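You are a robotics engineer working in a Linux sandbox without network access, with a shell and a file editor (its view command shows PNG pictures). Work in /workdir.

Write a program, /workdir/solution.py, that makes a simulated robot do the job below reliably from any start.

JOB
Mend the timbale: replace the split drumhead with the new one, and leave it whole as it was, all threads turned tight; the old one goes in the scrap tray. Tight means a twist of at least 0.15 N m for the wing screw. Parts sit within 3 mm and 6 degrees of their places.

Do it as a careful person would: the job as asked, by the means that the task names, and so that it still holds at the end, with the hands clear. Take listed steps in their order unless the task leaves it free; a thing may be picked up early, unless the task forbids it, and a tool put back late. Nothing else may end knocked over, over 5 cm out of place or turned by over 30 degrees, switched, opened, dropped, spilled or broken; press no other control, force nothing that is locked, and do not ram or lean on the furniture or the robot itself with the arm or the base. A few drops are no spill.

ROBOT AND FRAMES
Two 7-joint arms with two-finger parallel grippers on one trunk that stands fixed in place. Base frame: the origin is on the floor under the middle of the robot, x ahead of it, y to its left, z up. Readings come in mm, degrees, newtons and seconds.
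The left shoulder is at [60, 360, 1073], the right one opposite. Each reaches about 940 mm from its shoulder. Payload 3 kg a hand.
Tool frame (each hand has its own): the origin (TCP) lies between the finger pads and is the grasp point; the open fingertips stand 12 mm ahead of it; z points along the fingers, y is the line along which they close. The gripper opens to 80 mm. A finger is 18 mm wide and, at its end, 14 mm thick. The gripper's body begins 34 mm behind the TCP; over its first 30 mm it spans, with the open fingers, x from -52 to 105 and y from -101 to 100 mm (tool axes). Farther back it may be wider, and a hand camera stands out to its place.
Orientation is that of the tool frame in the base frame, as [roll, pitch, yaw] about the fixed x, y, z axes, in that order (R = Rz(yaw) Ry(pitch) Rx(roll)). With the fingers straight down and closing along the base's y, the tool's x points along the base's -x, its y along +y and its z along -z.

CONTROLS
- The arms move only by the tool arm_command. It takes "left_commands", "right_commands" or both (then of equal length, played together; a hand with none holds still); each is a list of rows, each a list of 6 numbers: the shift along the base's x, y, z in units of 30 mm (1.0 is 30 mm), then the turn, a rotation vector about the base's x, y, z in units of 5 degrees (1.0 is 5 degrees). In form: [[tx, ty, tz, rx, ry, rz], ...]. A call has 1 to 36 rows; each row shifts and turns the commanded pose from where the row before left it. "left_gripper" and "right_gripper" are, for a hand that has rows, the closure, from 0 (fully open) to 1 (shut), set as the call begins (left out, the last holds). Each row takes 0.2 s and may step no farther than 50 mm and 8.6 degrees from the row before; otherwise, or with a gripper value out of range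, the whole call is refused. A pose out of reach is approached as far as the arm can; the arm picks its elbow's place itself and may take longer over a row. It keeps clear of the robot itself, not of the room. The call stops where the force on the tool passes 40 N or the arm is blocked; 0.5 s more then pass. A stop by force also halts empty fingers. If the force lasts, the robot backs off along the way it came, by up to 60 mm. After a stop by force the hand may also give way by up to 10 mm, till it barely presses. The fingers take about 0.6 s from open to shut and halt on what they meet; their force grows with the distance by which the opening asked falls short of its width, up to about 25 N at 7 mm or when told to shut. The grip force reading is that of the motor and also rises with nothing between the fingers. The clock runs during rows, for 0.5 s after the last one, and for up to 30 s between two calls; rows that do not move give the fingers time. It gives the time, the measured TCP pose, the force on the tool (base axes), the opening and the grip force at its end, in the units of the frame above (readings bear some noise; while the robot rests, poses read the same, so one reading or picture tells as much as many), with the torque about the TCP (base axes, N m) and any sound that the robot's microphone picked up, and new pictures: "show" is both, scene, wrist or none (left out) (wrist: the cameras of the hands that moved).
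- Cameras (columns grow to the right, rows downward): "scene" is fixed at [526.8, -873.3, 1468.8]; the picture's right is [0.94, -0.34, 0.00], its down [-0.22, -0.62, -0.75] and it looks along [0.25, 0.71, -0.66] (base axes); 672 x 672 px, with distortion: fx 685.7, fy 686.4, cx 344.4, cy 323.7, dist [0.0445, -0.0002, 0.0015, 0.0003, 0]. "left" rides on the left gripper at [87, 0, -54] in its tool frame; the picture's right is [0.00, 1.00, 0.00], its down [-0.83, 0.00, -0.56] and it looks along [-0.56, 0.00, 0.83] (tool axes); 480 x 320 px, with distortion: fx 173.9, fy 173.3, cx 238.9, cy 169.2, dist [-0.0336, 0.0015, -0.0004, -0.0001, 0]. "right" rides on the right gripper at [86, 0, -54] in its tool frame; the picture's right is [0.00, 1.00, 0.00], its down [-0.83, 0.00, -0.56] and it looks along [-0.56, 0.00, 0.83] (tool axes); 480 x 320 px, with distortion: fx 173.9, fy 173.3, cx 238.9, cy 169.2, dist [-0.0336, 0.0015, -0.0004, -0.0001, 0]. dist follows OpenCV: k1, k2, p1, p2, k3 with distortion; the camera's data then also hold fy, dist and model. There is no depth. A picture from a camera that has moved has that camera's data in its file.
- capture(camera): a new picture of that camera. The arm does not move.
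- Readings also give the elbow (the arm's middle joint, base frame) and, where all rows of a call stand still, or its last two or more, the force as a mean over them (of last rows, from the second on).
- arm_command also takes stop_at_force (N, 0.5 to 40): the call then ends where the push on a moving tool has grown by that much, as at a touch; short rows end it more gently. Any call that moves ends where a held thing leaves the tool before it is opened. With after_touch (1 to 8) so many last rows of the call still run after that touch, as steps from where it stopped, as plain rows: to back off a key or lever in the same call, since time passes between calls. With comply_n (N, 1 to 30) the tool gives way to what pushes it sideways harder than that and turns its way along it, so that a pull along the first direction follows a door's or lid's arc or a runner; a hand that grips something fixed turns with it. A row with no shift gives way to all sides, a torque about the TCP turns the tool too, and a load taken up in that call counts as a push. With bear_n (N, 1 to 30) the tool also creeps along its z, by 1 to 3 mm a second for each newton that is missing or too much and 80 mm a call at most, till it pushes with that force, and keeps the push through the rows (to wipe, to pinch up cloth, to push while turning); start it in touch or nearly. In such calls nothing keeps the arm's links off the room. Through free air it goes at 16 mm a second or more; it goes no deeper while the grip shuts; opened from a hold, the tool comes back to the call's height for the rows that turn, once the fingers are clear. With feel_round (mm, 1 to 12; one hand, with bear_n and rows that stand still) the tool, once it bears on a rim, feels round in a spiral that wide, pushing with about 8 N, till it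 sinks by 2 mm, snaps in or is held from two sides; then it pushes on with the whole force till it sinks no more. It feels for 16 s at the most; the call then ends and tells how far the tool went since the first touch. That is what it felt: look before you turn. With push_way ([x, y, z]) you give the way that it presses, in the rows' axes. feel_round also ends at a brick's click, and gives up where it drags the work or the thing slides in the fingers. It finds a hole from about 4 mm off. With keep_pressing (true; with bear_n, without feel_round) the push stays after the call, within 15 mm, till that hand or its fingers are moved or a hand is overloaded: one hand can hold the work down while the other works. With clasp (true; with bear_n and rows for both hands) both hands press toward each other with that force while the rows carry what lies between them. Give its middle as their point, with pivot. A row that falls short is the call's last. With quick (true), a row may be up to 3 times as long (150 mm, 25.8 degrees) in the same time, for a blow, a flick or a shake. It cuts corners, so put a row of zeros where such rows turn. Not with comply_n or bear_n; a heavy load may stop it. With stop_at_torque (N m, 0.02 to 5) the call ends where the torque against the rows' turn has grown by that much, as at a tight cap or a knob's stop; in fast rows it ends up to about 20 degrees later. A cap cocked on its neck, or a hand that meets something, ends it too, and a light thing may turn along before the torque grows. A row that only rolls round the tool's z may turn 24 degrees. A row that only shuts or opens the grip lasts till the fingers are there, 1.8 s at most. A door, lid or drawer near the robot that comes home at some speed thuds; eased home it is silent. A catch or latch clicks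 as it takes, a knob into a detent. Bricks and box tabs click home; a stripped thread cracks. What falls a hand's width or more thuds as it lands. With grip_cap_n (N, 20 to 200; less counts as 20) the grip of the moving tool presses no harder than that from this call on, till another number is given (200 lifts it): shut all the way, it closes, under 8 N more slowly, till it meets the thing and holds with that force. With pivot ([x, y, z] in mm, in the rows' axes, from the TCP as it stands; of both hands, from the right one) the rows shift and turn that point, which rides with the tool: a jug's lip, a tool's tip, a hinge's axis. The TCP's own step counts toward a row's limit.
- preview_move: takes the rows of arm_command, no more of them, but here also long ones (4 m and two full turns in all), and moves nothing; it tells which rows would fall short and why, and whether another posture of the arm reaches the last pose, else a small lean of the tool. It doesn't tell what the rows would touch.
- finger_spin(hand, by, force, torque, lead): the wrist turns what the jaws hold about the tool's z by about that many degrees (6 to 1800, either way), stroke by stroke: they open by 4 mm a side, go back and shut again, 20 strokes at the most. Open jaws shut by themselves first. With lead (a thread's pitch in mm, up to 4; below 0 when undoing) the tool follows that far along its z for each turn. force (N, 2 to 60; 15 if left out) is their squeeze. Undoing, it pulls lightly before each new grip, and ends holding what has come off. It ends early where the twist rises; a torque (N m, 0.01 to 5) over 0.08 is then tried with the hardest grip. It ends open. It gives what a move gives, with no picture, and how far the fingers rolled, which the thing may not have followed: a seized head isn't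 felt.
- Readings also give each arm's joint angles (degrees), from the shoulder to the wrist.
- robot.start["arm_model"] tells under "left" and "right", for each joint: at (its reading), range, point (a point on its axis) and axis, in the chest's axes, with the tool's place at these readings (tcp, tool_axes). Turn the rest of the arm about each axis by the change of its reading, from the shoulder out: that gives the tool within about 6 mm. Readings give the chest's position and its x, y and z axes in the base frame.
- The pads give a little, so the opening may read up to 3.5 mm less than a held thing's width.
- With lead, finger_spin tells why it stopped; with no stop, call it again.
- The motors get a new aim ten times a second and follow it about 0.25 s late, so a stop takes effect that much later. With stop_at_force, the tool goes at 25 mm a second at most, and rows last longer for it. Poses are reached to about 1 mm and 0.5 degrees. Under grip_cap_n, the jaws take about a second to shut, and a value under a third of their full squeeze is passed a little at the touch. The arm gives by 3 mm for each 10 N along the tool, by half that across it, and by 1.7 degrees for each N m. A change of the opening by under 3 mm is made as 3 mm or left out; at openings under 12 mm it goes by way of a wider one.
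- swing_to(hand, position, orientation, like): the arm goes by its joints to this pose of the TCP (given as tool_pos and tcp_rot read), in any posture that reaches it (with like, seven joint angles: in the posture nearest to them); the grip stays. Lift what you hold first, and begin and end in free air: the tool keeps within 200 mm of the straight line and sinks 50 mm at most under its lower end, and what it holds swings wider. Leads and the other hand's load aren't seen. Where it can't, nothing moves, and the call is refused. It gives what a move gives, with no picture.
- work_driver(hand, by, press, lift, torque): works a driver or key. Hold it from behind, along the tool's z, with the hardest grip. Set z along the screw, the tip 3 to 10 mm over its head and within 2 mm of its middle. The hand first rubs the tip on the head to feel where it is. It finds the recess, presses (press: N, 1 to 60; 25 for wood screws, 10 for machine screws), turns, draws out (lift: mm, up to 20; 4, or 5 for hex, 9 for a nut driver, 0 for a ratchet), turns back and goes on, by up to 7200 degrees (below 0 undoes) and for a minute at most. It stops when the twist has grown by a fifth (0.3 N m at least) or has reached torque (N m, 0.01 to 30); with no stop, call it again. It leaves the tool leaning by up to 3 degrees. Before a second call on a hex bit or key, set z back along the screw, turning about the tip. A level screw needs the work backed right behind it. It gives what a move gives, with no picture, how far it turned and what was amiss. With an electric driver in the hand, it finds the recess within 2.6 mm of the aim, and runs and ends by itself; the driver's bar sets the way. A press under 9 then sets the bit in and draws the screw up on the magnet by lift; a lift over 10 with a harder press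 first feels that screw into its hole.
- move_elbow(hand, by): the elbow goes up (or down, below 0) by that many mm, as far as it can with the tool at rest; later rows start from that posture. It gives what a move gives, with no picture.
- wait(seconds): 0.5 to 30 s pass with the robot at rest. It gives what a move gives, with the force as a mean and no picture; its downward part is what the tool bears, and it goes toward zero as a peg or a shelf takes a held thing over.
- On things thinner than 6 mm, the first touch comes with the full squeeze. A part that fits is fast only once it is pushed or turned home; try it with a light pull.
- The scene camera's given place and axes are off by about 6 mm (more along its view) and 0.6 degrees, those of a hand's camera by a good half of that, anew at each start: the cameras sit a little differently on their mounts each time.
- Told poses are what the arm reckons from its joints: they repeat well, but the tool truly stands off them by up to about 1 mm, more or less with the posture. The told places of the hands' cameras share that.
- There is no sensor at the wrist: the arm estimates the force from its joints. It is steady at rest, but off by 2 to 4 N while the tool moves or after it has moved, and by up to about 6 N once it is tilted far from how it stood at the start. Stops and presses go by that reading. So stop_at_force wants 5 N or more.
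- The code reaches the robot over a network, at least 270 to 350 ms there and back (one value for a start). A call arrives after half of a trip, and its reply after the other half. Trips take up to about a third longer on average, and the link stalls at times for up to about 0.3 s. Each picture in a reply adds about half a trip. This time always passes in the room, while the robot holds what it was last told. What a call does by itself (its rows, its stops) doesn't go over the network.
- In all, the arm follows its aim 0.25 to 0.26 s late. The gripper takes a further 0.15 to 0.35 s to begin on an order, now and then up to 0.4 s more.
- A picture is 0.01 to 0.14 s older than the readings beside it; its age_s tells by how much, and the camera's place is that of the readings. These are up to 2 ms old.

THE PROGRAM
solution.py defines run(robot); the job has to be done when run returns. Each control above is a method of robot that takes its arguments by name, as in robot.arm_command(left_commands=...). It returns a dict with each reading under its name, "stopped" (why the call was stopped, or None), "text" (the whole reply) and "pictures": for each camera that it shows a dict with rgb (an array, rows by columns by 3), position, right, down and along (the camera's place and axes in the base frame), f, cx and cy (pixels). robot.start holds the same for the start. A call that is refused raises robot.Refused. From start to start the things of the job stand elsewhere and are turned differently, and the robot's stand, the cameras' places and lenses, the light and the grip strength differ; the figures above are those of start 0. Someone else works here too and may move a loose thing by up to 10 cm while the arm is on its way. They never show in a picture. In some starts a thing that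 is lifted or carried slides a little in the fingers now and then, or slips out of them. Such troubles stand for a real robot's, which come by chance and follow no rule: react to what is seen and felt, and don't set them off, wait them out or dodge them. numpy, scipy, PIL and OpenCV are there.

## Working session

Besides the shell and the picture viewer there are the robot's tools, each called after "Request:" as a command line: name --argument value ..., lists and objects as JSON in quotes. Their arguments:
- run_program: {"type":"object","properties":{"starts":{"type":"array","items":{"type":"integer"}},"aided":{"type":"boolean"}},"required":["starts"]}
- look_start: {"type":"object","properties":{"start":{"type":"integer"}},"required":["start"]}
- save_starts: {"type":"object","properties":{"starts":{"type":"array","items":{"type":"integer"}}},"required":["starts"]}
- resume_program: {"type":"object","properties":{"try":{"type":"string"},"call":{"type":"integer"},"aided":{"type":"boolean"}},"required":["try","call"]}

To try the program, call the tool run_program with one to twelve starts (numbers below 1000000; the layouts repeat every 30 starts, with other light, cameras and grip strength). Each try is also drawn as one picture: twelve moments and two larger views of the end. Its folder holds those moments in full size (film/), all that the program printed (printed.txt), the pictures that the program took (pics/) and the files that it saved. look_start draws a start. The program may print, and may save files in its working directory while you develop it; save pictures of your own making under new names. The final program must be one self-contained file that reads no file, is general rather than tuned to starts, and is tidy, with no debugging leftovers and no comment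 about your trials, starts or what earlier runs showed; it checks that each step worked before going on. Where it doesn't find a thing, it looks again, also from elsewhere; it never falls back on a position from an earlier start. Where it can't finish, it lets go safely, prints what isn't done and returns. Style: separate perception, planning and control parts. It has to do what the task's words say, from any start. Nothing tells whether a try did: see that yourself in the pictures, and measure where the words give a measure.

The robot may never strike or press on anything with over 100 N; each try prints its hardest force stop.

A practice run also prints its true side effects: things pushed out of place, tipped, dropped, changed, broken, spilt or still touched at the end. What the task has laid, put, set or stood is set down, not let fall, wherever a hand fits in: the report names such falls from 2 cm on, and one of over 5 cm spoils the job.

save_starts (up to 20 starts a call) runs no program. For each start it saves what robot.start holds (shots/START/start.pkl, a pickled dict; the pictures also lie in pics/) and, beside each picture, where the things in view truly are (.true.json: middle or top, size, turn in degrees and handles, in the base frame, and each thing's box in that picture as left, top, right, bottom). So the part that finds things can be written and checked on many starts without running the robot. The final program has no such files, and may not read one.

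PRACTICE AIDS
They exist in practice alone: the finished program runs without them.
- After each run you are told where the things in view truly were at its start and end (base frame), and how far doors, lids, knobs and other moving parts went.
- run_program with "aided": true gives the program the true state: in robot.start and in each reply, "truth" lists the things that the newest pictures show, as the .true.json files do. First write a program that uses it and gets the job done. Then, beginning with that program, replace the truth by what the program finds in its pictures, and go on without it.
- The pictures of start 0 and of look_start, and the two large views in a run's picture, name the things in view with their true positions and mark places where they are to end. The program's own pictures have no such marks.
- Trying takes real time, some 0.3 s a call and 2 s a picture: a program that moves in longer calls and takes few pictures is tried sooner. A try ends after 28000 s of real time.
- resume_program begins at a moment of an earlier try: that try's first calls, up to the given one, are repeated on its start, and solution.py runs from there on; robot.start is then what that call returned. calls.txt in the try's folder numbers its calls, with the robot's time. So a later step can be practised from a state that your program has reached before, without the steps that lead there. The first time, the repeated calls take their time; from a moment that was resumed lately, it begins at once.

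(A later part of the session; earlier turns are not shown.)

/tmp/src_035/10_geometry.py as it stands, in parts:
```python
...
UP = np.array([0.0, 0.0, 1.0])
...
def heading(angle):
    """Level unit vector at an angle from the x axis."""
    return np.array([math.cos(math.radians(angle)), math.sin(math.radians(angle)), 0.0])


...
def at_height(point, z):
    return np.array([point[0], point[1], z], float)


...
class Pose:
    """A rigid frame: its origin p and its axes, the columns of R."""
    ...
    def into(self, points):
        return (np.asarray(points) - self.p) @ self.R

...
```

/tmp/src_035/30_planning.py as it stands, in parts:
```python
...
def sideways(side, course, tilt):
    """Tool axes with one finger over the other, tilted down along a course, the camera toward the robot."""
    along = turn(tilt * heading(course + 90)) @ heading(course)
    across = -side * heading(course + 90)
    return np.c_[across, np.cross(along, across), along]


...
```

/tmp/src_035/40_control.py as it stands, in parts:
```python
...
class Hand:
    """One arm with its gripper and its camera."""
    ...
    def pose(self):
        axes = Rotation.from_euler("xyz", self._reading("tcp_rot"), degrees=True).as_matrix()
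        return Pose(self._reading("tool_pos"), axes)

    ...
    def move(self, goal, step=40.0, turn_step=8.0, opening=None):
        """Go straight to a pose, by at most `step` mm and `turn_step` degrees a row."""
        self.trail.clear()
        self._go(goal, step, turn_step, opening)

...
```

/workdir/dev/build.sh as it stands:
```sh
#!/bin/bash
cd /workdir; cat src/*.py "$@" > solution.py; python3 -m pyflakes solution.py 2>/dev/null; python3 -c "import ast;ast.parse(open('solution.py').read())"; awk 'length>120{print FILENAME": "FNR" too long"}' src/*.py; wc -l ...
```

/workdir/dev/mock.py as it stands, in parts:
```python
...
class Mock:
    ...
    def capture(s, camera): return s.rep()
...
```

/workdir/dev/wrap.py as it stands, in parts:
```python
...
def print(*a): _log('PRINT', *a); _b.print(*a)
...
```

Request:
resume_program --try "035_start116" --call 232 --aided true

```text
start 116: the program ran to its end; ended at 710 s after 23 calls; force stops 0; side effects: td old head is still touched; picture: runs/037_start116/film.png
truly, at the start (base frame, mm): new drumhead middle [825.0, 290.0, 784.0], turned -90.0 degrees; drum hoop middle [710.0, -30.0, 843.0], turned -90.0 degrees; wing screw middle [780.0, -100.0, 834.0], turned -90.0 degrees; wing screw middle [780.0, 40.0, 834.0], turned -90.0 degrees; wing screw middle [640.0, 40.0, 835.0], turned -90.0 degrees; wing screw middle [640.0, -100.0, 835.0], turned -90.0 degrees; split drumhead middle [710.0, -30.0, 836.0], turned -90.0 degrees; scrap tray top [820.0, -355.0, 753.0], turned -90.0 degrees; timbale shell middle [710.0, -30.0, 794.0], turned -90.0 degrees; drum board middle [760.0, -30.0, 759.0], turned -90.0 degrees; scrap tray middle [820.0, -355.0, 760.0], turned -90.0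 degrees
truly, at the end (base frame, mm): new drumhead middle [825.0, 290.0, 784.0], turned -90.0 degrees; drum hoop middle [649.0, 254.0, 790.0], turned -90.0 degrees; wing screw middle [718.0, 183.0, 786.0], turned -33.0 degrees; wing screw middle [718.0, 323.0, 786.0], turned 21.0 degrees; wing screw middle [579.0, 323.0, 781.0], turned 12.0 degrees; wing screw middle [580.0, 183.0, 781.0], turned -29.0 degrees; split drumhead middle [823.0, -352.0, 904.0], turned -133.0 degrees; scrap tray top [820.0, -355.0, 753.0], turned -90.0 degrees; scrap tray middle [820.0, -355.0, 760.0], turned -90.0 degrees; orange synth plug middle [838.0, -594.0, 745.0], turned -46.0 degrees; orange synth lead middle [735.0, -615.0, 742.0]; orange synth plug middle [838.0, -636.0, 745.0], turned -77.0 degrees; teal band t-shirt middle [1037.0, -589.0, 784.0], its own corners (two of the hem, then the upper outer ends) [[1045.0, -682.0, 743.0], [1019.0, -578.0, 742.0], [1166.0, -669.0, 752.0], [978.0, -657.0, 741.0]], the middle of its top edge [1069.0, -479.0, 745.0], 12% lying open; timbale shell middle [709.0, -27.0, 794.0], turned -91.0 degrees; blue synth lead middle [736.0, 555.0, 742.0]
raised o 79.8 depth 7.5 x -1.8 y -18.3 tilt 3
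deeper o 79.8 depth 9.5 x -0.8 y -15.7 tilt 3
shut o 5.9 depth 4.0 x -1.8 y 0.1 tilt 16
lift o 5.9 depth 3.9 x -2.0 y -1.0 tilt 16
high o 5.9 depth 3.8 x -1.2 y 0.4 tilt 16
part0 o 5.9 depth 3.7 x -1.8 y 0.0 tilt 20
part1 o 5.9 depth 1.9 x -1.7 y -3.4 tilt 26
part2 o 5.9 depth 1.9 x -1.9 y -3.9 tilt 29
part3 o 5.9 depth 2.2 x -1.7 y -3.1 tilt 32
part4 o 5.9 depth 2.1 x -2.1 y -3.1 tilt 34
wait o 5.9 depth 1.6 x -2.1 y -4.0 tilt 34
```

```bash
cd /workdir && cat > dev/x6.py <<'EOF'

def run(robot):
    Hand._view = lambda s, r: None
    hand = Hand(robot, 'right')
    def st(tag):
        T = [t for t in robot.capture(camera='right')['truth'] if t['name'] == 'split drumhead']
        if not T: print(tag, 'unseen', hand.opening); return
        loc = hand.pose.into(np.array(T[0]['centre'], float))
        print(tag, '%.0f' % hand.readings['time'], 'o', hand.opening, 'd %.1f x %.1f y %.1f t %s' % (96 - loc[2], loc[0], loc[1], T[0]['tilt']), end=' | ')
    hand.move(hand.pose + 4 * heading(88) + 30 * UP, 6, 4)
    hand.move(Pose(at_height(hand.pose.p, 934), sideways(-1, 88, TILT)), 15, 4); st('high')
    A = hand.pose
    for k in range(3):
        for dy in (-60, -120, -180, -120, -60, 0):
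            hand.move(A + np.array([0, dy, 0]), 20); st(dy)
            if hand.opening < 1: return
TILT = -8
EOF
dev/build.sh dev/x6.py
```

```text
1432 solution.py
```

Request:
resume_program --try "035_start116" --call 235 --aided true

```text
start 116: the program ran to its end; ended at 731 s after 39 calls; force stops 0; side effects: td old head is still touched; picture: runs/038_start116/film.png
truly, at the start (base frame, mm): new drumhead middle [825.0, 290.0, 784.0], turned -90.0 degrees; drum hoop middle [710.0, -30.0, 843.0], turned -90.0 degrees; wing screw middle [780.0, -100.0, 834.0], turned -90.0 degrees; wing screw middle [780.0, 40.0, 834.0], turned -90.0 degrees; wing screw middle [640.0, 40.0, 835.0], turned -90.0 degrees; wing screw middle [640.0, -100.0, 835.0], turned -90.0 degrees; split drumhead middle [710.0, -30.0, 836.0], turned -90.0 degrees; scrap tray top [820.0, -355.0, 753.0], turned -90.0 degrees; timbale shell middle [710.0, -30.0, 794.0], turned -90.0 degrees; drum board middle [760.0, -30.0, 759.0], turned -90.0 degrees; scrap tray middle [820.0, -355.0, 760.0], turned -90.0 degrees
truly, at the end (base frame, mm): new drumhead middle [825.0, 290.0, 784.0], turned -90.0 degrees; drum hoop middle [649.0, 254.0, 790.0], turned -90.0 degrees; wing screw middle [718.0, 183.0, 786.0], turned -33.0 degrees; wing screw middle [718.0, 323.0, 786.0], turned 21.0 degrees; wing screw middle [579.0, 323.0, 781.0], turned 12.0 degrees; wing screw middle [580.0, 183.0, 781.0], turned -29.0 degrees; split drumhead middle [711.0, -18.0, 947.0], turned -91.0 degrees; timbale shell middle [710.0, -31.0, 794.0], turned -90.0 degrees; drum board middle [760.0, -30.0, 759.0], turned -90.0 degrees; scrap tray middle [820.0, -355.0, 760.0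], turned -90.0 degrees; drum leaflet middle [1138.0, -51.0, 873.0], turned -82.0 degrees; blue synth lead middle [736.0, 555.0, 742.0]
high 692 o 5.9 d 3.5 x -1.2 y -1.2 t 7 | -60 694 o 5.9 d 4.2 x -1.9 y -0.4 t 6 | -120 696 o 5.9 d 4.1 x -1.5 y -0.0 t 6 | -180 698 o 5.9 d 3.8 x -1.7 y -0.9 t 6 | -120 700 o 5.9 d 3.7 x -1.4 y -0.7 t 7 | -60 702 o 5.9 d 4.3 x -1.3 y -0.1 t 7 | 0 704 o 5.9 d 3.4 x -1.9 y -0.4 t 6 | -60 706 o 5.9 d 5.8 x -1.3 y 0.5 t 7 | -120 709 o 5.9 d 6.2 x -2.1 y 0.3 t 7 | -180 711 o 5.9 d 6.3 x -2.1 y 1.2 t 7 | -120 713 o 5.9 d 5.8 x -1.7 y 1.0 t 7 | -60 715 o 5.9 d 5.7 x -2.5 y 0.9 t 7 | 0 717 o 5.9 d 5.5 x -2.1 y 0.8 t 7 | -60 719 o 5.9 d 6.3 x -2.0 y 1.3 t 7 | -120 721 o 5.9 d 6.2 x -1.6 y 0.9 t 7 | -180 724 o 5.9 d 6.1 x -1.9 y 1.0 t 7 | -120 726 o 5.9 d 5.6 x -2.3 y 0.6 t 7 | -60 728 o 5.9 d 5.3 x -1.7 y 1.3 t 7 | 0 730 o 5.9 d 6.2 x -1.9 y 0.3 t 7 |
```

```bash
cd /workdir; ls; ls dev; wc -l src/*; cat src/00_head* src/05_parts* src/10_geometry*
```

```text
dev
pics
runs
shots
solution.py
src
start0
build.sh
cam.py
e1.py
e10.py
e11.py
e12.py
e13.py
e2.py
e3.py
e4.py
e5.py
e6.py
e7.py
e8.py
e9.py
ed.py
heads.py
hoopset.py
k2.py
k3.py
kin.py
lg.sh
lib.py
mk.sh
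mock.py
off.py
off2.py
p1.py
p10.py
p11.py
p12.py
p13.py
p14.py
p15.py
p16.py
p2.py
p3.py
p4.py
p5.py
p6.py
p7.py
p8.py
p9.py
pr.sh
pulls.py
res.sh
res_body.py
scoops.py
t1.py
tilts.py
tt.py
view.py
wings.py
wrap.py
x1.py
x2.py
x3.py
x4.py
x5.py
x6.py
   14 src/00_head.py
   46 src/05_parts.py
   92 src/10_geometry.py
   60 src/20_view.py
  144 src/22_fit.py
   47 src/24_camera.py
  227 src/26_find.py
  214 src/30_planning.py
  321 src/40_control.py
  250 src/50_job.py
 1415 total
"""Replace a timbale's split drumhead with a two-armed robot.

Lengths are in mm, angles in degrees, and poses in the robot's base frame unless stated otherwise.
The file has five parts: geometry, perception, planning, control, and the job itself.
"""
import contextlib
import itertools
import math

import cv2
import numpy as np
from scipy import ndimage, signal
from scipy.spatial.transform import Rotation


# The parts. A head's or hoop's frame lies in the middle of its foot, the shell's in the middle of its rim,
# a screw's halfway along it with x along the wing, and the tray's and rack's in the middle of their tops.
HEAD_RADIUS, RING_HEIGHT = 84.0, 7.0
FILM_RADIUS, FILM_HEIGHT = 77.3, 10.7
HOOP_PROFILE = [(87.2, 0.0), (87.6, 6.0), (84.2, 20.0)]     # radius, height
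HOOP_WALL, HOOP_BORE, HOOP_HEIGHT = 81.0, 80.5, 21.0
HOOP_FLAT = 9.0                                             # a flat of the wall lies this far round from mid-side
EAR_RADIUS, EAR_WIDTH, EAR_HEIGHT = 8.2, 14.8, 7.5
SHELL_RADIUS, SHELL_HEIGHT = 76.2, 90.0
LUG_RADIUS, LUG_MOUTH, LUG_DEPTH = 6.6, 3.7, 36.0
HEAD_DEPTH, HOOP_DEPTH = 9.0, 7.0                           # how far their feet sit under the shell's rim
SCREW_PLACES = 70.0 * np.array([(1, 1, 0), (-1, 1, 0), (-1, -1, 0), (1, -1, 0)])
WING_TOP, WING_MIDDLE = 37.5, 31.0
THREAD_DEPTH, THREAD_ANGLE = 5.0, 2300.0
WING_CORNERS = np.array([(end * x, face * y, z) for end in (-1, 1) for face in (-1, 1) for x, y, z in (
    (13.5, 1.75, 0.0), (13.5, 2.95, -1.2), (14.7, 1.75, -1.2), (14.7, 1.75, -10.5), (13.5, 2.95, -10.5),
    (4.5, 2.35, -16.5))]) + [0, 0, WING_TOP]
TRAY_WIDTH, TRAY_HEIGHT, TRAY_DEPTH = 200.0, 22.0, 18.0
RACK_HEIGHT, RACK_HOLES = 30.0, np.array([-75.0, -25.0, 25.0, 75.0])

# The gripper, in the tool's frame, with y counted from a pad's face.
FINGERTIP, WIDE_OPEN = 12.0, 80.0
FINGER_SECTION = [(-1, 13), (16, 13), (-1, -12), (50, -34), (20, -40)]
PAD_OUTLINE = np.array([(7.3, 2, 11.6), (7.3, 10, 11.6), (7.3, 10, -3), (-11.7, 10, -3), (-11.7, 2, -3)])


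# The arms; places are given for the left one.
SHOULDER = np.array([60.0, 360.0, 1073.0])
ARM_REACH, WRIST_ABOVE, WRIST_BEHIND = 711.0, 207.0, 88.0   # shoulder to wrist; from an upright tool to the wrist
ROLL_MIDDLE, ROLL_RANGE = -45.0, 152.0                      # the last joint goes this far to either side
SIDEWAYS_POSTURE = [-13, 58, 20, 85, 68, 60, -40]
HOME = np.array([450.0, 420.0, 1050.0])
LOOKOUTS = np.array([(560, 270, 1080), (620, 280, 945), (700, 430, 990), (680, 190, 1010)], float)
ROUND_VIEW, CLOSE_VIEWS = (0, -88, -175), ((60, -40, -135), (20, -90, -175), (60, 0, -60, -120))
BENCH_LEVEL, TRAVEL_HEIGHT = 820.0, 1020.0

# The work.
CROSSWISE, UNDO, DRIVE = (0, 2, 1, 3), 1, -1
HALF_TURNS_OUT, HALF_TURNS_IN = 14, 8                       # quick turns: more than a thread takes, and well less
ROUND_ANGLE = 450.0                                         # how far a screw is tightened before the next one
GRIP_OVER_HOOP = 38.6                                       # round a wing, the fingertips just clear the hoop
HELD_DEPTH = 3.5                                            # a pinched head's edge behind the fingertips
PRISED_OPEN = 0.45                                          # a hoop that tips in the pinch opens it by more
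FARTHEST_MOVE = 108.0                                       # how far a thing is looked for round its last place
TIGHT_TWIST = 0.22                                          # N m, with a margin over the 0.15 asked for

# ======================================================================================== geometry

UP = np.array([0.0, 0.0, 1.0])


def turn(vector):
    """Rotation matrix of a rotation vector given in degrees."""
    return Rotation.from_rotvec(np.radians(vector)).as_matrix()


def turn_vector(matrix):
    return np.degrees(Rotation.from_matrix(matrix).as_rotvec())


def orthonormal(matrix):
    u, _, v = np.linalg.svd(np.array(matrix, float))
    return u @ v


def heading(angle):
    """Level unit vector at an angle from the x axis."""
    return np.array([math.cos(math.radians(angle)), math.sin(math.radians(angle)), 0.0])


def bearing(vector):
    return math.degrees(math.atan2(vector[1], vector[0]))


def wrap(angle, period=360.0, middle=0.0):
    """The angle's equivalent within half a period of the middle."""
    return (angle - middle + period / 2) % period - period / 2 + middle


def gap(a, b):
    """Level distance between two points."""
    return math.hypot(a[0] - b[0], a[1] - b[1])


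def at_height(point, z):
    return np.array([point[0], point[1], z], float)


def unit(vectors):
    return vectors / np.maximum(np.linalg.norm(vectors, axis=-1, keepdims=True), 1e-9)


class Pose:
    """A rigid frame: its origin p and its axes, the columns of R."""

    def __init__(self, p, R=np.eye(3)):
        self.p, self.R = np.array(p, float), np.array(R, float)

    @classmethod
    def level(cls, p, yaw=0.0):
        return cls(p, turn(yaw * UP))

    @classmethod
    def mean(cls, poses):
        return cls(np.mean([pose.p for pose in poses], 0), orthonormal(np.mean([pose.R for pose in poses], 0)))

    def __matmul__(self, other):
        return Pose(self.out(other.p), self.R @ other.R)

    def __add__(self, shift):
        return Pose(self.p + shift, self.R)

    def __sub__(self, shift):
        return Pose(self.p - shift, self.R)

    def inverse(self):
        return Pose(-self.p @ self.R, self.R.T)

    def out(self, points):
        """Points of this frame in the outer frame."""
        return np.asarray(points) @ self.R.T + self.p

    def into(self, points):
        return (np.asarray(points) - self.p) @ self.R

    def nudged(self, step):
        """Shifted by step[:3] and turned by step[3:], both along its own axes."""
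        return self @ Pose(step[:3], turn(step[3:]))

    @property
    def yaw(self):
        return bearing(self.R[:, 0])

    @property
    def tilt(self):
        return math.degrees(math.acos(min(1.0, abs(self.R[2, 2]))))
```

```bash
cd /workdir; cat src/30_planning* src/40_control*
```

```text
# ======================================================================================== planning
# `side` is 1 for the left arm and -1 for the right one; a course is the level direction the fingers point in.

FINGERS_DOWN = np.diag([-1.0, 1.0, -1.0])


def shoulder(side):
    return SHOULDER * [1, side, 1]


def azimuth(side, point):
    return bearing(point - shoulder(side))


def overreach(side, pose):
    """By how much the arm is too short for a tool pose; 0 within its reach."""
    x, y, z = pose.into(shoulder(side))
    return max(0.0, math.hypot(math.hypot(x, y) - WRIST_BEHIND, z + WRIST_ABOVE) - ARM_REACH)


def upright(side, point, yaw):
    """Tool pose with the fingers down, leaning outward no more than the arm needs to reach the point."""
    hinge = np.cross(heading(azimuth(side, point)), UP)
    poses = (Pose(point, turn(lean * hinge) @ turn(yaw * UP) @ FINGERS_DOWN) for lean in np.arange(0, 36, 0.5))
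    return min(poses, key=lambda pose: overreach(side, pose))


def sideways(side, course, tilt):
    """Tool axes with one finger over the other, tilted down along a course, the camera toward the robot."""
    along = turn(tilt * heading(course + 90)) @ heading(course)
    across = -side * heading(course + 90)
    return np.c_[across, np.cross(along, across), along]


def posture(side, pose):
    """Joint angles near which the arm takes this pose comfortably."""
    if pose.tilt > 45:
        return SIDEWAYS_POSTURE
    return [-side * azimuth(side, pose.p), 25, 0, 105, 0, 50, wrist_roll(side, pose.p, pose.yaw + 180)]


def wrist_roll(side, point, yaw):
    """The last joint's angle of an upright hand at this yaw."""
    return wrap(side * (yaw - azimuth(side, point)), 360, ROLL_MIDDLE)


def middle_yaw(side, point):
    """The yaw at which an upright hand over the point has its wrist in the middle of its range."""
    return azimuth(side, point) + side * ROLL_MIDDLE


def split_turn(start, goal, roll_near):
    """The turn between two tool poses, as a tipping of the tool's z and a roll about it near roll_near."""
    axis = np.cross(start.R[:, 2], goal.R[:, 2])
    tipping = unit(axis) * math.degrees(math.atan2(np.linalg.norm(axis), start.R[:, 2] @ goal.R[:, 2]))
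    return tipping, wrap(bearing((turn(tipping) @ start.R).T @ goal.R[:, 0]), 360, roll_near)


def straight_path(start, shift, tipping, roll, count):
    """The poses that make this move from a pose in equal steps."""
    return [Pose(start.p + share * shift, turn(share * tipping) @ start.R @ turn(share * roll * UP))
            for share in np.arange(1, count + 1) / count]


def rows_through(poses):
    """The rows of arm_command that lead from each pose to the next."""
    return [np.r_[(after.p - before.p) / 30, turn_vector(after.R @ before.R.T) / 5].tolist()
            for before, after in zip(poses, poses[1:])]


def wing_grasp(side, wing, hoop, yaw):
    """Tool pose round a wing that stands at this point."""
    pose = upright(side, at_height(wing, hoop.p[2] + GRIP_OVER_HOOP), yaw)
    return pose + 0.4 * pose.tilt * UP


def shell_under(hoop, board):
    return Pose.level(at_height(hoop.p, board + SHELL_HEIGHT), hoop.yaw)


def lug_mouth(shell, ear, misses):
    """Where to stand a screw: on the lug under its ear, and after some misses a little beside it, by turns."""
    mouth = min(shell.out(SCREW_PLACES - LUG_DEPTH * UP), key=lambda point: gap(point, ear))
    return mouth + (1.3 * heading(137 * misses) if misses > 2 else 0)


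def leaning(x, y, z, course, tilt, lift):
    """The frame of a screw that leans toward a course about the point x, y, z, and is drawn out by `lift`."""
    return Pose([x, y, z], turn(course * UP) @ turn([0, tilt, 0])) @ Pose(lift * UP)


def beside_lug(screw, mouth, leeway):
    """The leaning pose of a screw that has missed its lug's mouth; None if it stands in it."""
    if screw.tilt > 1:
        return screw
    wing = screw.out(WING_MIDDLE * UP)
    return leaning(*wing, bearing(wing - mouth), 8, -WING_MIDDLE) if gap(wing, mouth) >= leeway else None


def righting_stages(screw, course, tipped, swung, mouth):
    """A leaning screw's way onto its lug, as arguments for `leaning`; the nearer to upright, the higher it is drawn."""
    rest = screw.tilt - max(tipped, 0)
    ways = [(course, screw.tilt), (course, rest), (course + swung, rest), (course + swung, min(rest, 20))]
    return np.array([(*screw.p, course, screw.tilt, 0)]
                    + [(*screw.p, way, tilt, np.interp(tilt, [20, 40], [12, 2])) for way, tilt in ways]
                    + [(*mouth + WING_TOP * UP, course + swung, 0, lift) for lift in (12, 0)])


def righting(side, screw, hoop, mouth):
    """Tool poses that pinch a leaning screw by its wing, draw it up, and stand it on its lug's mouth.

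    The hand begins tipped toward the screw's lean and tips back with the screw. Where the arm could not follow,
    it first swings the screw round in its ear, though not against the hoop's wall.
    """
    roll = wrist_roll(side, screw.p, bearing(screw.R[:, 2]) + 180) - ROLL_MIDDLE
    usable = np.clip(roll, -ROLL_RANGE, ROLL_RANGE)
    course, inward = bearing(screw.R[:, 2]) + side * (usable - roll), bearing(hoop.p - screw.p)
    room = min(55, abs(wrap(course - inward)))
    swings = [swung for swung in [0, *side * (span(ROLL_RANGE, 8) - usable)]
              if np.abs(wrap(np.linspace(course, course + swung) - inward)).min() >= room]
    fallen = leaning(*screw.p, course, screw.tilt, 0)
    plans = []
    for tipped, swung in itertools.product((min(12, screw.tilt), 6, 0, -4, -8), swings):
        place = at_height(fallen.out((WING_MIDDLE - 3) * UP), hoop.p[2] + GRIP_OVER_HOOP + abs(tipped) / 8)
        grip = fallen.inverse() @ leaning(*place, course, tipped, 0) @ Pose([0, 0, 0], np.diag([1, -1, -1]))
        stages = righting_stages(screw, course, tipped, swung, mouth)
        short = max(overreach(side, leaning(*stage) @ grip) for stage in stages)
        plans.append((10 * short + abs(swung) - 4 * tipped, stages, grip))
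    _, stages, grip = min(plans, key=lambda plan: plan[0])
    return [leaning(*stage) @ grip for first, last in zip(stages, stages[1:])
            for stage in np.linspace(first, last, 1 + math.ceil(np.max(np.abs(last - first) / [2, 2, 2, 6, 3, 2])))]


def overhangs_head(screw, hoop):
    """Whether a screw leans so far that its foot would come down on the head."""
    return gap(screw.out(-WING_TOP * UP), hoop.p) < HEAD_RADIUS + 6


def hoop_grasp(side, droop=0.0):
    """Tool pose, in the hoop's frame, that pinches a flat of its wall; a carried hoop droops from the pinch."""
    out = heading(side * (90 - HOOP_FLAT))
    axes = turn(droop * np.cross(UP, out)) @ turn(-side * HOOP_FLAT * UP) @ FINGERS_DOWN
    return Pose(HOOP_WALL * out + (HOOP_HEIGHT + 2.5) * UP, axes)


def parking_place(rack):
    """Where the hoop rests on the rack, with its screws hanging down on both sides."""
    return rack @ Pose([6.0, 0.0, 0.0])


def on_pad(side, edge, course, tilt, depth, opening=WIDE_OPEN):
    """Tool pose in which a head's lower edge lies on the lower pad, `depth` behind the fingertip."""
    axes = sideways(side, course, tilt)
    return Pose(edge + axes @ [0, -side * opening / 2, depth - FINGERTIP], axes)


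def near_edge(head, course):
    """The point of a head's lower edge that a hand on this course meets first."""
    return head.out(-HEAD_RADIUS * unit(heading(course) @ head.R * [1, 1, 0]))


def scoop(side, head, course, board):
    """Tool poses that bring the lower finger before a head's edge, under it, and raise it.

    The hand tilts steeply where it would otherwise touch the board, and flattens as the edge comes up.
    """
    edge = near_edge(head, course)
    tilt = np.interp(edge[2] - board, [30, 60], [33, 15])
    depth, lift = (np.interp(tilt, [15, 33], ends) for ends in ([4.5, 9], [10, 16]))
    under = on_pad(side, edge - 2.5 * UP, course, tilt, depth)
    return under - 22 * heading(course), under, on_pad(side, edge + lift * UP, course, min(tilt, 18), depth)


def course_between_rails(side, head, rails, board):
    """The course to a head on which the hand keeps nearest to the middle of the two rails that it lies on."""
    offset = rails.into(head.p)[0] / (HEAD_RADIUS + 30)
    best = np.clip(math.degrees(math.acos(np.clip(offset, -1, 1))), 75, 105)
    courses = rails.yaw - side * np.arange(best, 60, -1)
    farther = head + 3 * heading(azimuth(side, head.p))
    return min(courses, key=lambda course: max(overreach(side, pose) for pose in scoop(side, farther, course, board)))


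def laying_down(side, tray):
    """Openings and tool poses that stand a head's far edge in the tray and let its near edge down on the pad."""
    course = tray.yaw - side * 45
    way = heading(course)
    stages = []
    for opening, slope, tilt, push in ((RING_HEIGHT, 30, 30, 0), (25, 26, 30, 2), (50, 22, 30, 4),
                                       (WIDE_OPEN, 17, 30, 6), (WIDE_OPEN, 8, 36, 7)):
        far_edge = tray.p - TRAY_DEPTH * UP + (HEAD_RADIUS - 7 + push) * way
        edge = far_edge + 2 * HEAD_RADIUS * (math.sin(math.radians(slope)) * UP - math.cos(math.radians(slope)) * way)
        stages.append((opening, on_pad(side, edge, course, tilt, HELD_DEPTH, opening)))
    return stages


def hooking(side, shell, course):
    """Tool poses that hook a tilted head's far side over the shell's rim and draw it back against it."""
    tilt, way = 14, heading(course)
    along, normal = (turn(tilt * heading(course + 90)) @ np.c_[way, UP]).T
    film = shell.p + 9 * way + (72 * math.tan(math.radians(tilt)) - 4) * UP
    hooked = on_pad(side, film - HEAD_RADIUS * along - HEAD_DEPTH * normal, course, tilt, HELD_DEPTH, RING_HEIGHT)
    return hooked, hooked - 7.5 * way


def sits_on(part, shell, depth):
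    """Whether a head or the hoop sits level, in the middle of the shell, with its foot `depth` under the rim."""
    return part.tilt < 1.7 and gap(part.p, shell.p) < 3.5 and abs(shell.p[2] - part.p[2] - depth) < 2.7


def lies_in(head, tray):
    offset = tray.into(head.p)
    return head.tilt < 4 and offset[2] < 6 - TRAY_DEPTH and np.abs(offset[:2]).max() < TRAY_WIDTH / 2 - HEAD_RADIUS + 8


# ========================================================================================= control

class Trouble(Exception):
    """Something did not go as planned."""


class Hand:
    """One arm with its gripper and its camera."""

    def __init__(self, robot, name):
        self.robot, self.name, self.side = robot, name, 1 if name == "left" else -1
        self.camera, self.readings = HandCamera(), dict(robot.start)
        self.asked_opening, self.trail = WIDE_OPEN, []
        self._view(robot.start)

    @property
    def pose(self):
        axes = Rotation.from_euler("xyz", self._reading("tcp_rot"), degrees=True).as_matrix()
        return Pose(self._reading("tool_pos"), axes)

    @property
    def opening(self):
        return self._reading("opening")

    def look(self):
        return self._view(self._note(self.robot.capture(camera=self.name)))

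    def survey(self, point, height, yaws):
        """Views of a point from this far above it, with the camera on different sides."""
        views = []
        for yaw in yaws:
            self.move(upright(self.side, point + height * UP, self.side * yaw), opening=WIDE_OPEN)
            views.append(self.look())
        return views

    def jaws(self, opening, squeeze=200):
        self._play([self.pose] * 2, opening, grip_cap_n=squeeze)

    def move(self, goal, step=40.0, turn_step=8.0, opening=None):
        """Go straight to a pose, by at most `step` mm and `turn_step` degrees a row."""
        self.trail.clear()
        self._go(goal, step, turn_step, opening)

    def advance(self, goal, step=40.0, turn_step=8.0, opening=None, **options):
        """Like move, but remember the way for back_out."""
        self.trail.append((self.pose, self.asked_opening if opening is None else opening))
        self._go(goal, step, turn_step, opening, **options)

    def feel(self, goal, step, force):
        """Advance until something resists; returns how far short of the goal the tool is."""
        with contextlib.suppress(Trouble):
            self.advance(goal, step, stop_at_force=force)
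        return np.linalg.norm(goal.p - self.pose.p)

    def follow(self, path):
        """Go through closely spaced poses, as far as nothing resists."""
        self.trail.clear()
        self._play([self.pose] + path, None, stop_at_force=14)

    def back_out(self):
        """Retrace the latest advances, which puts a held thing back where it was; let go and rise clear."""
        trail, self.trail = self.trail, []
        for pose, opening in reversed(trail):
            if opening != self.asked_opening:
                self.jaws(opening)
            with contextlib.suppress(Trouble):
                self._go(pose, step=np.clip(np.linalg.norm(pose.p - self.pose.p) / 10, 4, 15), turn_step=4)
        if self.asked_opening < 20:
            self.jaws(36)
        self.rise()

    def rise(self):
        pose = self.pose
        if pose.p[2] < TRAVEL_HEIGHT - 20:
            top = at_height(pose.p, TRAVEL_HEIGHT)
            self.move(Pose(top, pose.R) if pose.tilt > 45 else upright(self.side, top, pose.yaw + 180), step=30)

    def swing(self, goal):
        """Go to a pose high over the work by the joints, into a comfortable posture."""
        self.trail.clear()
        self.rise()
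        angles = Rotation.from_matrix(goal.R).as_euler("xyz", degrees=True)
        self._note(self.robot.swing_to(hand=self.name, position=goal.p.tolist(), orientation=angles.tolist(),
                                       like=[float(angle) for angle in posture(self.side, goal)]))
        self._check_arrival(goal)

    def go_home(self):
        home = upright(self.side, HOME * [1, self.side, 1], 0)
        if gap(self.pose.p, home.p) > 20:
            self.swing(home)

    def roll(self, goal, opening=None, pause=1, step=23.0, **options):
        """Set the jaws, steady the tool on the goal's axis for `pause` rows, then roll about it to the goal.

        Returns whether the roll was stopped early.
        """
        start = self.pose
        tipping, roll = self._turn_to(goal)
        count = max(1, math.ceil(abs(roll) / step))
        path = [start] + (straight_path(start, goal.p - start.p, tipping, 0.0, pause) if pause else [])
        path += straight_path(path[-1], np.zeros(3), np.zeros(3), roll, count)
        return self._play(path, opening, **options)

    def twist(self):
        """The clockwise twist that the hand exerts at rest, with an unknown offset."""
        self._note(self.robot.wait(seconds=0.5))
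        return self._reading("torque")[2]

    def _go(self, goal, step, turn_step, opening=None, **options):
        start = self.pose
        tipping, roll = self._turn_to(goal)
        shift = goal.p - start.p
        count = math.ceil(max(1, np.linalg.norm(shift) / step, math.hypot(np.linalg.norm(tipping), roll) / turn_step))
        self._play([start] + straight_path(start, shift, tipping, roll, count), opening, **options)
        self._check_arrival(goal)

    def _turn_to(self, goal):
        """The tipping and the roll that lead to the goal and keep the wrist within its range."""
        sweep = azimuth(self.side, goal.p) - azimuth(self.side, self.pose.p)
        return split_turn(self.pose, goal, self.side * (self._reading("joint angles")[6] - ROLL_MIDDLE) - sweep)

    def _check_arrival(self, goal):
        if self.readings.get("stopped"):
            raise Trouble(f"the {self.name} hand met something in its way")
        if np.linalg.norm(goal.p - self.pose.p) > 10:
            raise Trouble(f"the {self.name} hand cannot reach its goal")

    def _play(self, path, opening, **options):
        rows = rows_through(path)
        if opening is not None:
            self.asked_opening = opening
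            options[f"{self.name}_gripper"] = 1 - opening / WIDE_OPEN
        for first in range(0, len(rows), 36):
            reply = self._note(self.robot.arm_command(**{f"{self.name}_commands": rows[first:first + 36]}, **options))
            if reply["stopped"]:
                return True
        return False

    def _note(self, reply):
        self.readings.update(reply)
        return reply

    def _reading(self, key):
        return self.readings[f"{self.name}_{key}"]

    def _view(self, reply):
        return self.camera.view(reply["pictures"][self.name], self.pose, self.opening)


class WingTurner:
    """Turns one wing screw by half turns of the wrist; between them the jaws open and pass back round the wing.

    Quick half turns are made with the jaws as a loose slot, so that they do not push the drum about.
    """

    CLEAR, SLOT = 42.0, 9.0

    def __init__(self, hand, screw, hoop, direction):
        """Put the open jaws round the wing of an upright screw that is to be turned in this direction."""
        self.hand, self.wing, self.hoop, self.direction = hand, screw.out(WING_MIDDLE * UP), hoop, direction
        self.middle = middle_yaw(hand.side, self.wing)
        self.yaw, self.end = wrap(screw.yaw, 180, self.middle - 60 * direction), self.middle + 90 * direction
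        hand.move(self._grasp() + 36 * UP, opening=self.CLEAR)
        hand.advance(self._grasp(), step=6, stop_at_force=15)

    def run_in(self):
        """Turn the screw in a little: one that has just been set down on its thread cannot be turned back."""
        if self.yaw < self.middle - 60:
            self._go_back(DRIVE)
        self._grip(squeeze=20)
        self._roll(self.yaw - 90, step=6, stop_at_torque=0.3)

    def undo(self):
        """Break the screw loose slowly in a firm grip, and spin it out of its thread."""
        self._grip()
        self._roll(self.yaw + 60, step=6)
        self.spin(HALF_TURNS_OUT)

    def spin(self, half_turns):
        """Turn to the end of the wrist's stroke, and on by so many half turns."""
        if abs(self.end - self.yaw) > 10:
            self._roll(self.end, opening=self.SLOT, pause=4)
        for _ in range(half_turns):
            self._go_back(self.direction)
            self._roll(self.end, opening=self.SLOT, pause=4)

    def tighten(self, limit):
        """Turn slowly in a light grip until the screw is tight or the limit is passed; returns the angle."""
        turned, slack = 0.0, self._grip(squeeze=20)
        while turned < limit:
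            if abs(self.end - self.yaw) < 10:
                self._go_back(DRIVE)
                slack = self._grip(squeeze=20)
            before = self.yaw
            stopped = self._roll(max(self.end, self.yaw - 30), pause=0, step=6, stop_at_torque=0.3)
            turned += max(before - self.yaw, 2)
            if stopped or self.hand.opening > slack + 1:
                twist = self.hand.twist()
                self.hand.jaws(self.CLEAR)
                if twist - self.hand.twist() > TIGHT_TWIST:
                    return turned
                slack = min(slack + 0.4, self._grip(squeeze=20))
        return turned

    def leave(self):
        self.hand.jaws(self.CLEAR)
        self.hand.move(self.hand.pose + 40 * UP, step=14)

    def _grasp(self):
        return wing_grasp(self.hand.side, self.wing, self.hoop, self.yaw)

    def _grip(self, squeeze=200):
        self.hand.jaws(0, squeeze)
        if not 4 < self.hand.opening < 12:
            raise Trouble("the fingers do not hold a wing screw")
        return self.hand.opening

    def _go_back(self, direction):
        self._roll(self.yaw - 180 * direction, opening=self.CLEAR, pause=4)

    def _roll(self, yaw, **options):
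        self.yaw = yaw
        stopped = self.hand.roll(self._grasp(), **options)
        if stopped:
            self.yaw += split_turn(self.hand.pose, self._grasp(), 0)[1]
            if "stop_at_torque" not in options:
                raise Trouble("a wing screw does not turn")
        return stopped


def stand_screw_up(hand, screw, hoop, mouth):
    path = righting(hand.side, screw, hoop, mouth)
    hand.move(path[0] + 45 * UP, opening=56)
    hand.advance(path[0], step=6, stop_at_force=15)
    hand.jaws(0)
    if not 4 < hand.opening < 32:
        raise Trouble("the fingers do not hold a leaning screw")
    hand.follow(path)
    hand.jaws(40)
    hand.rise()


def carry(hand, goal, what, step=20.0):
    """Advance with a pinched thing, and make sure that it is still there."""
    hand.advance(goal, step, turn_step=4)
    if hand.opening < 1:
        hand.trail.clear()
        raise Trouble(f"{what} slipped out of the fingers")


def lift_hoop(hand, hoop):
    """Pinch the hoop's wall and lift it by stages; returns whether it came up level, held by no screw."""
    pinch = hoop @ hoop_grasp(hand.side)
    hand.move(pinch + 60 * UP, opening=24)
    hand.advance(pinch + 20 * UP, step=14)
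    hand.advance(pinch, step=5, stop_at_force=15)
    hand.jaws(0)
    held = hand.opening
    if not 1 < held < 5:
        raise Trouble("the fingers do not hold the hoop")
    return all(hand.feel(pinch + lift * UP, step=4, force=14) < 4 and hand.opening < held + PRISED_OPEN
               for lift in (24, 36, 50))


def set_hoop_down(hand, place, leeway):
    """Carry the pinched hoop, with its screws hanging in it, to a place; let go only if it gets down there."""
    goal, held = place @ hoop_grasp(hand.side, droop=1.3), hand.opening
    height = max(hand.pose.p[2] + 35, goal.p[2] + 85)
    carry(hand, Pose(at_height(hand.pose.p, height), hand.pose.R), "the hoop", step=14)
    carry(hand, Pose(at_height(goal.p, height), goal.R), "the hoop")
    carry(hand, goal + 22 * UP, "the hoop", step=14)
    if hand.feel(goal, step=2, force=20) > leeway or hand.opening > held + PRISED_OPEN:
        raise Trouble("the hoop does not go down level")
    hand.jaws(24)
    hand.move(hand.pose + 60 * UP, step=12)


def pick_head(hand, head, course, board):
    """Raise a head's edge on the lower finger and pinch it by its ring alone, then lift it."""
    ready = scoop(hand.side, head, course, board)[0]
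    hand.swing(Pose(at_height(ready.p - 20 * heading(course), TRAVEL_HEIGHT), ready.R))
    hand.advance(ready + 40 * UP - 20 * heading(course), step=25, opening=WIDE_OPEN)
    hand.advance(ready, step=12)
    seen = locate_head([hand.look()], head, reach=15)
    if seen is None or gap(seen.p, head.p) > 8:
        raise Trouble("a drumhead is no longer where it was")
    _, under, raised = scoop(hand.side, seen, course, board)
    hand.advance(under, step=4)
    hand.advance(raised, step=5.2, turn_step=4)
    hand.jaws(0)
    if not 4.5 < hand.opening < 7.4:
        raise Trouble("the fingers do not hold a drumhead by its ring")
    carry(hand, hand.pose + 4 * heading(course) + 30 * UP, "a drumhead", step=6)
    carry(hand, Pose(at_height(hand.pose.p, board + 205), sideways(hand.side, course, 15)), "a drumhead", step=15)


def bring_head(hand, goal):
    """Carry the pinched head over to a pose and down to it."""
    carry(hand, Pose(at_height(goal.p, max(hand.pose.p[2], goal.p[2] + 60)), goal.R), "a drumhead")
    carry(hand, goal + 18 * UP, "a drumhead", step=14)
    hand.advance(goal, step=4)


def lay_head_in_tray(hand, tray):
    (_, standing), *stages = laying_down(hand.side, tray)
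    bring_head(hand, standing)
    for opening, pose in stages:
        hand.jaws(opening)
        hand.move(pose, step=5, turn_step=2)
    hand.move(pose - 22 * pose.R[:, 2], step=6)


def seat_head(hand, shell, course):
    hooked, drawn = hooking(hand.side, shell, course)
    bring_head(hand, hooked)
    hand.advance(drawn, step=2)
    hand.jaws(WIDE_OPEN)
    hand.move(drawn - 16 * heading(course) - 2 * UP, step=5)
    hand.move(drawn - 30 * heading(course) + 60 * UP, step=12)
```

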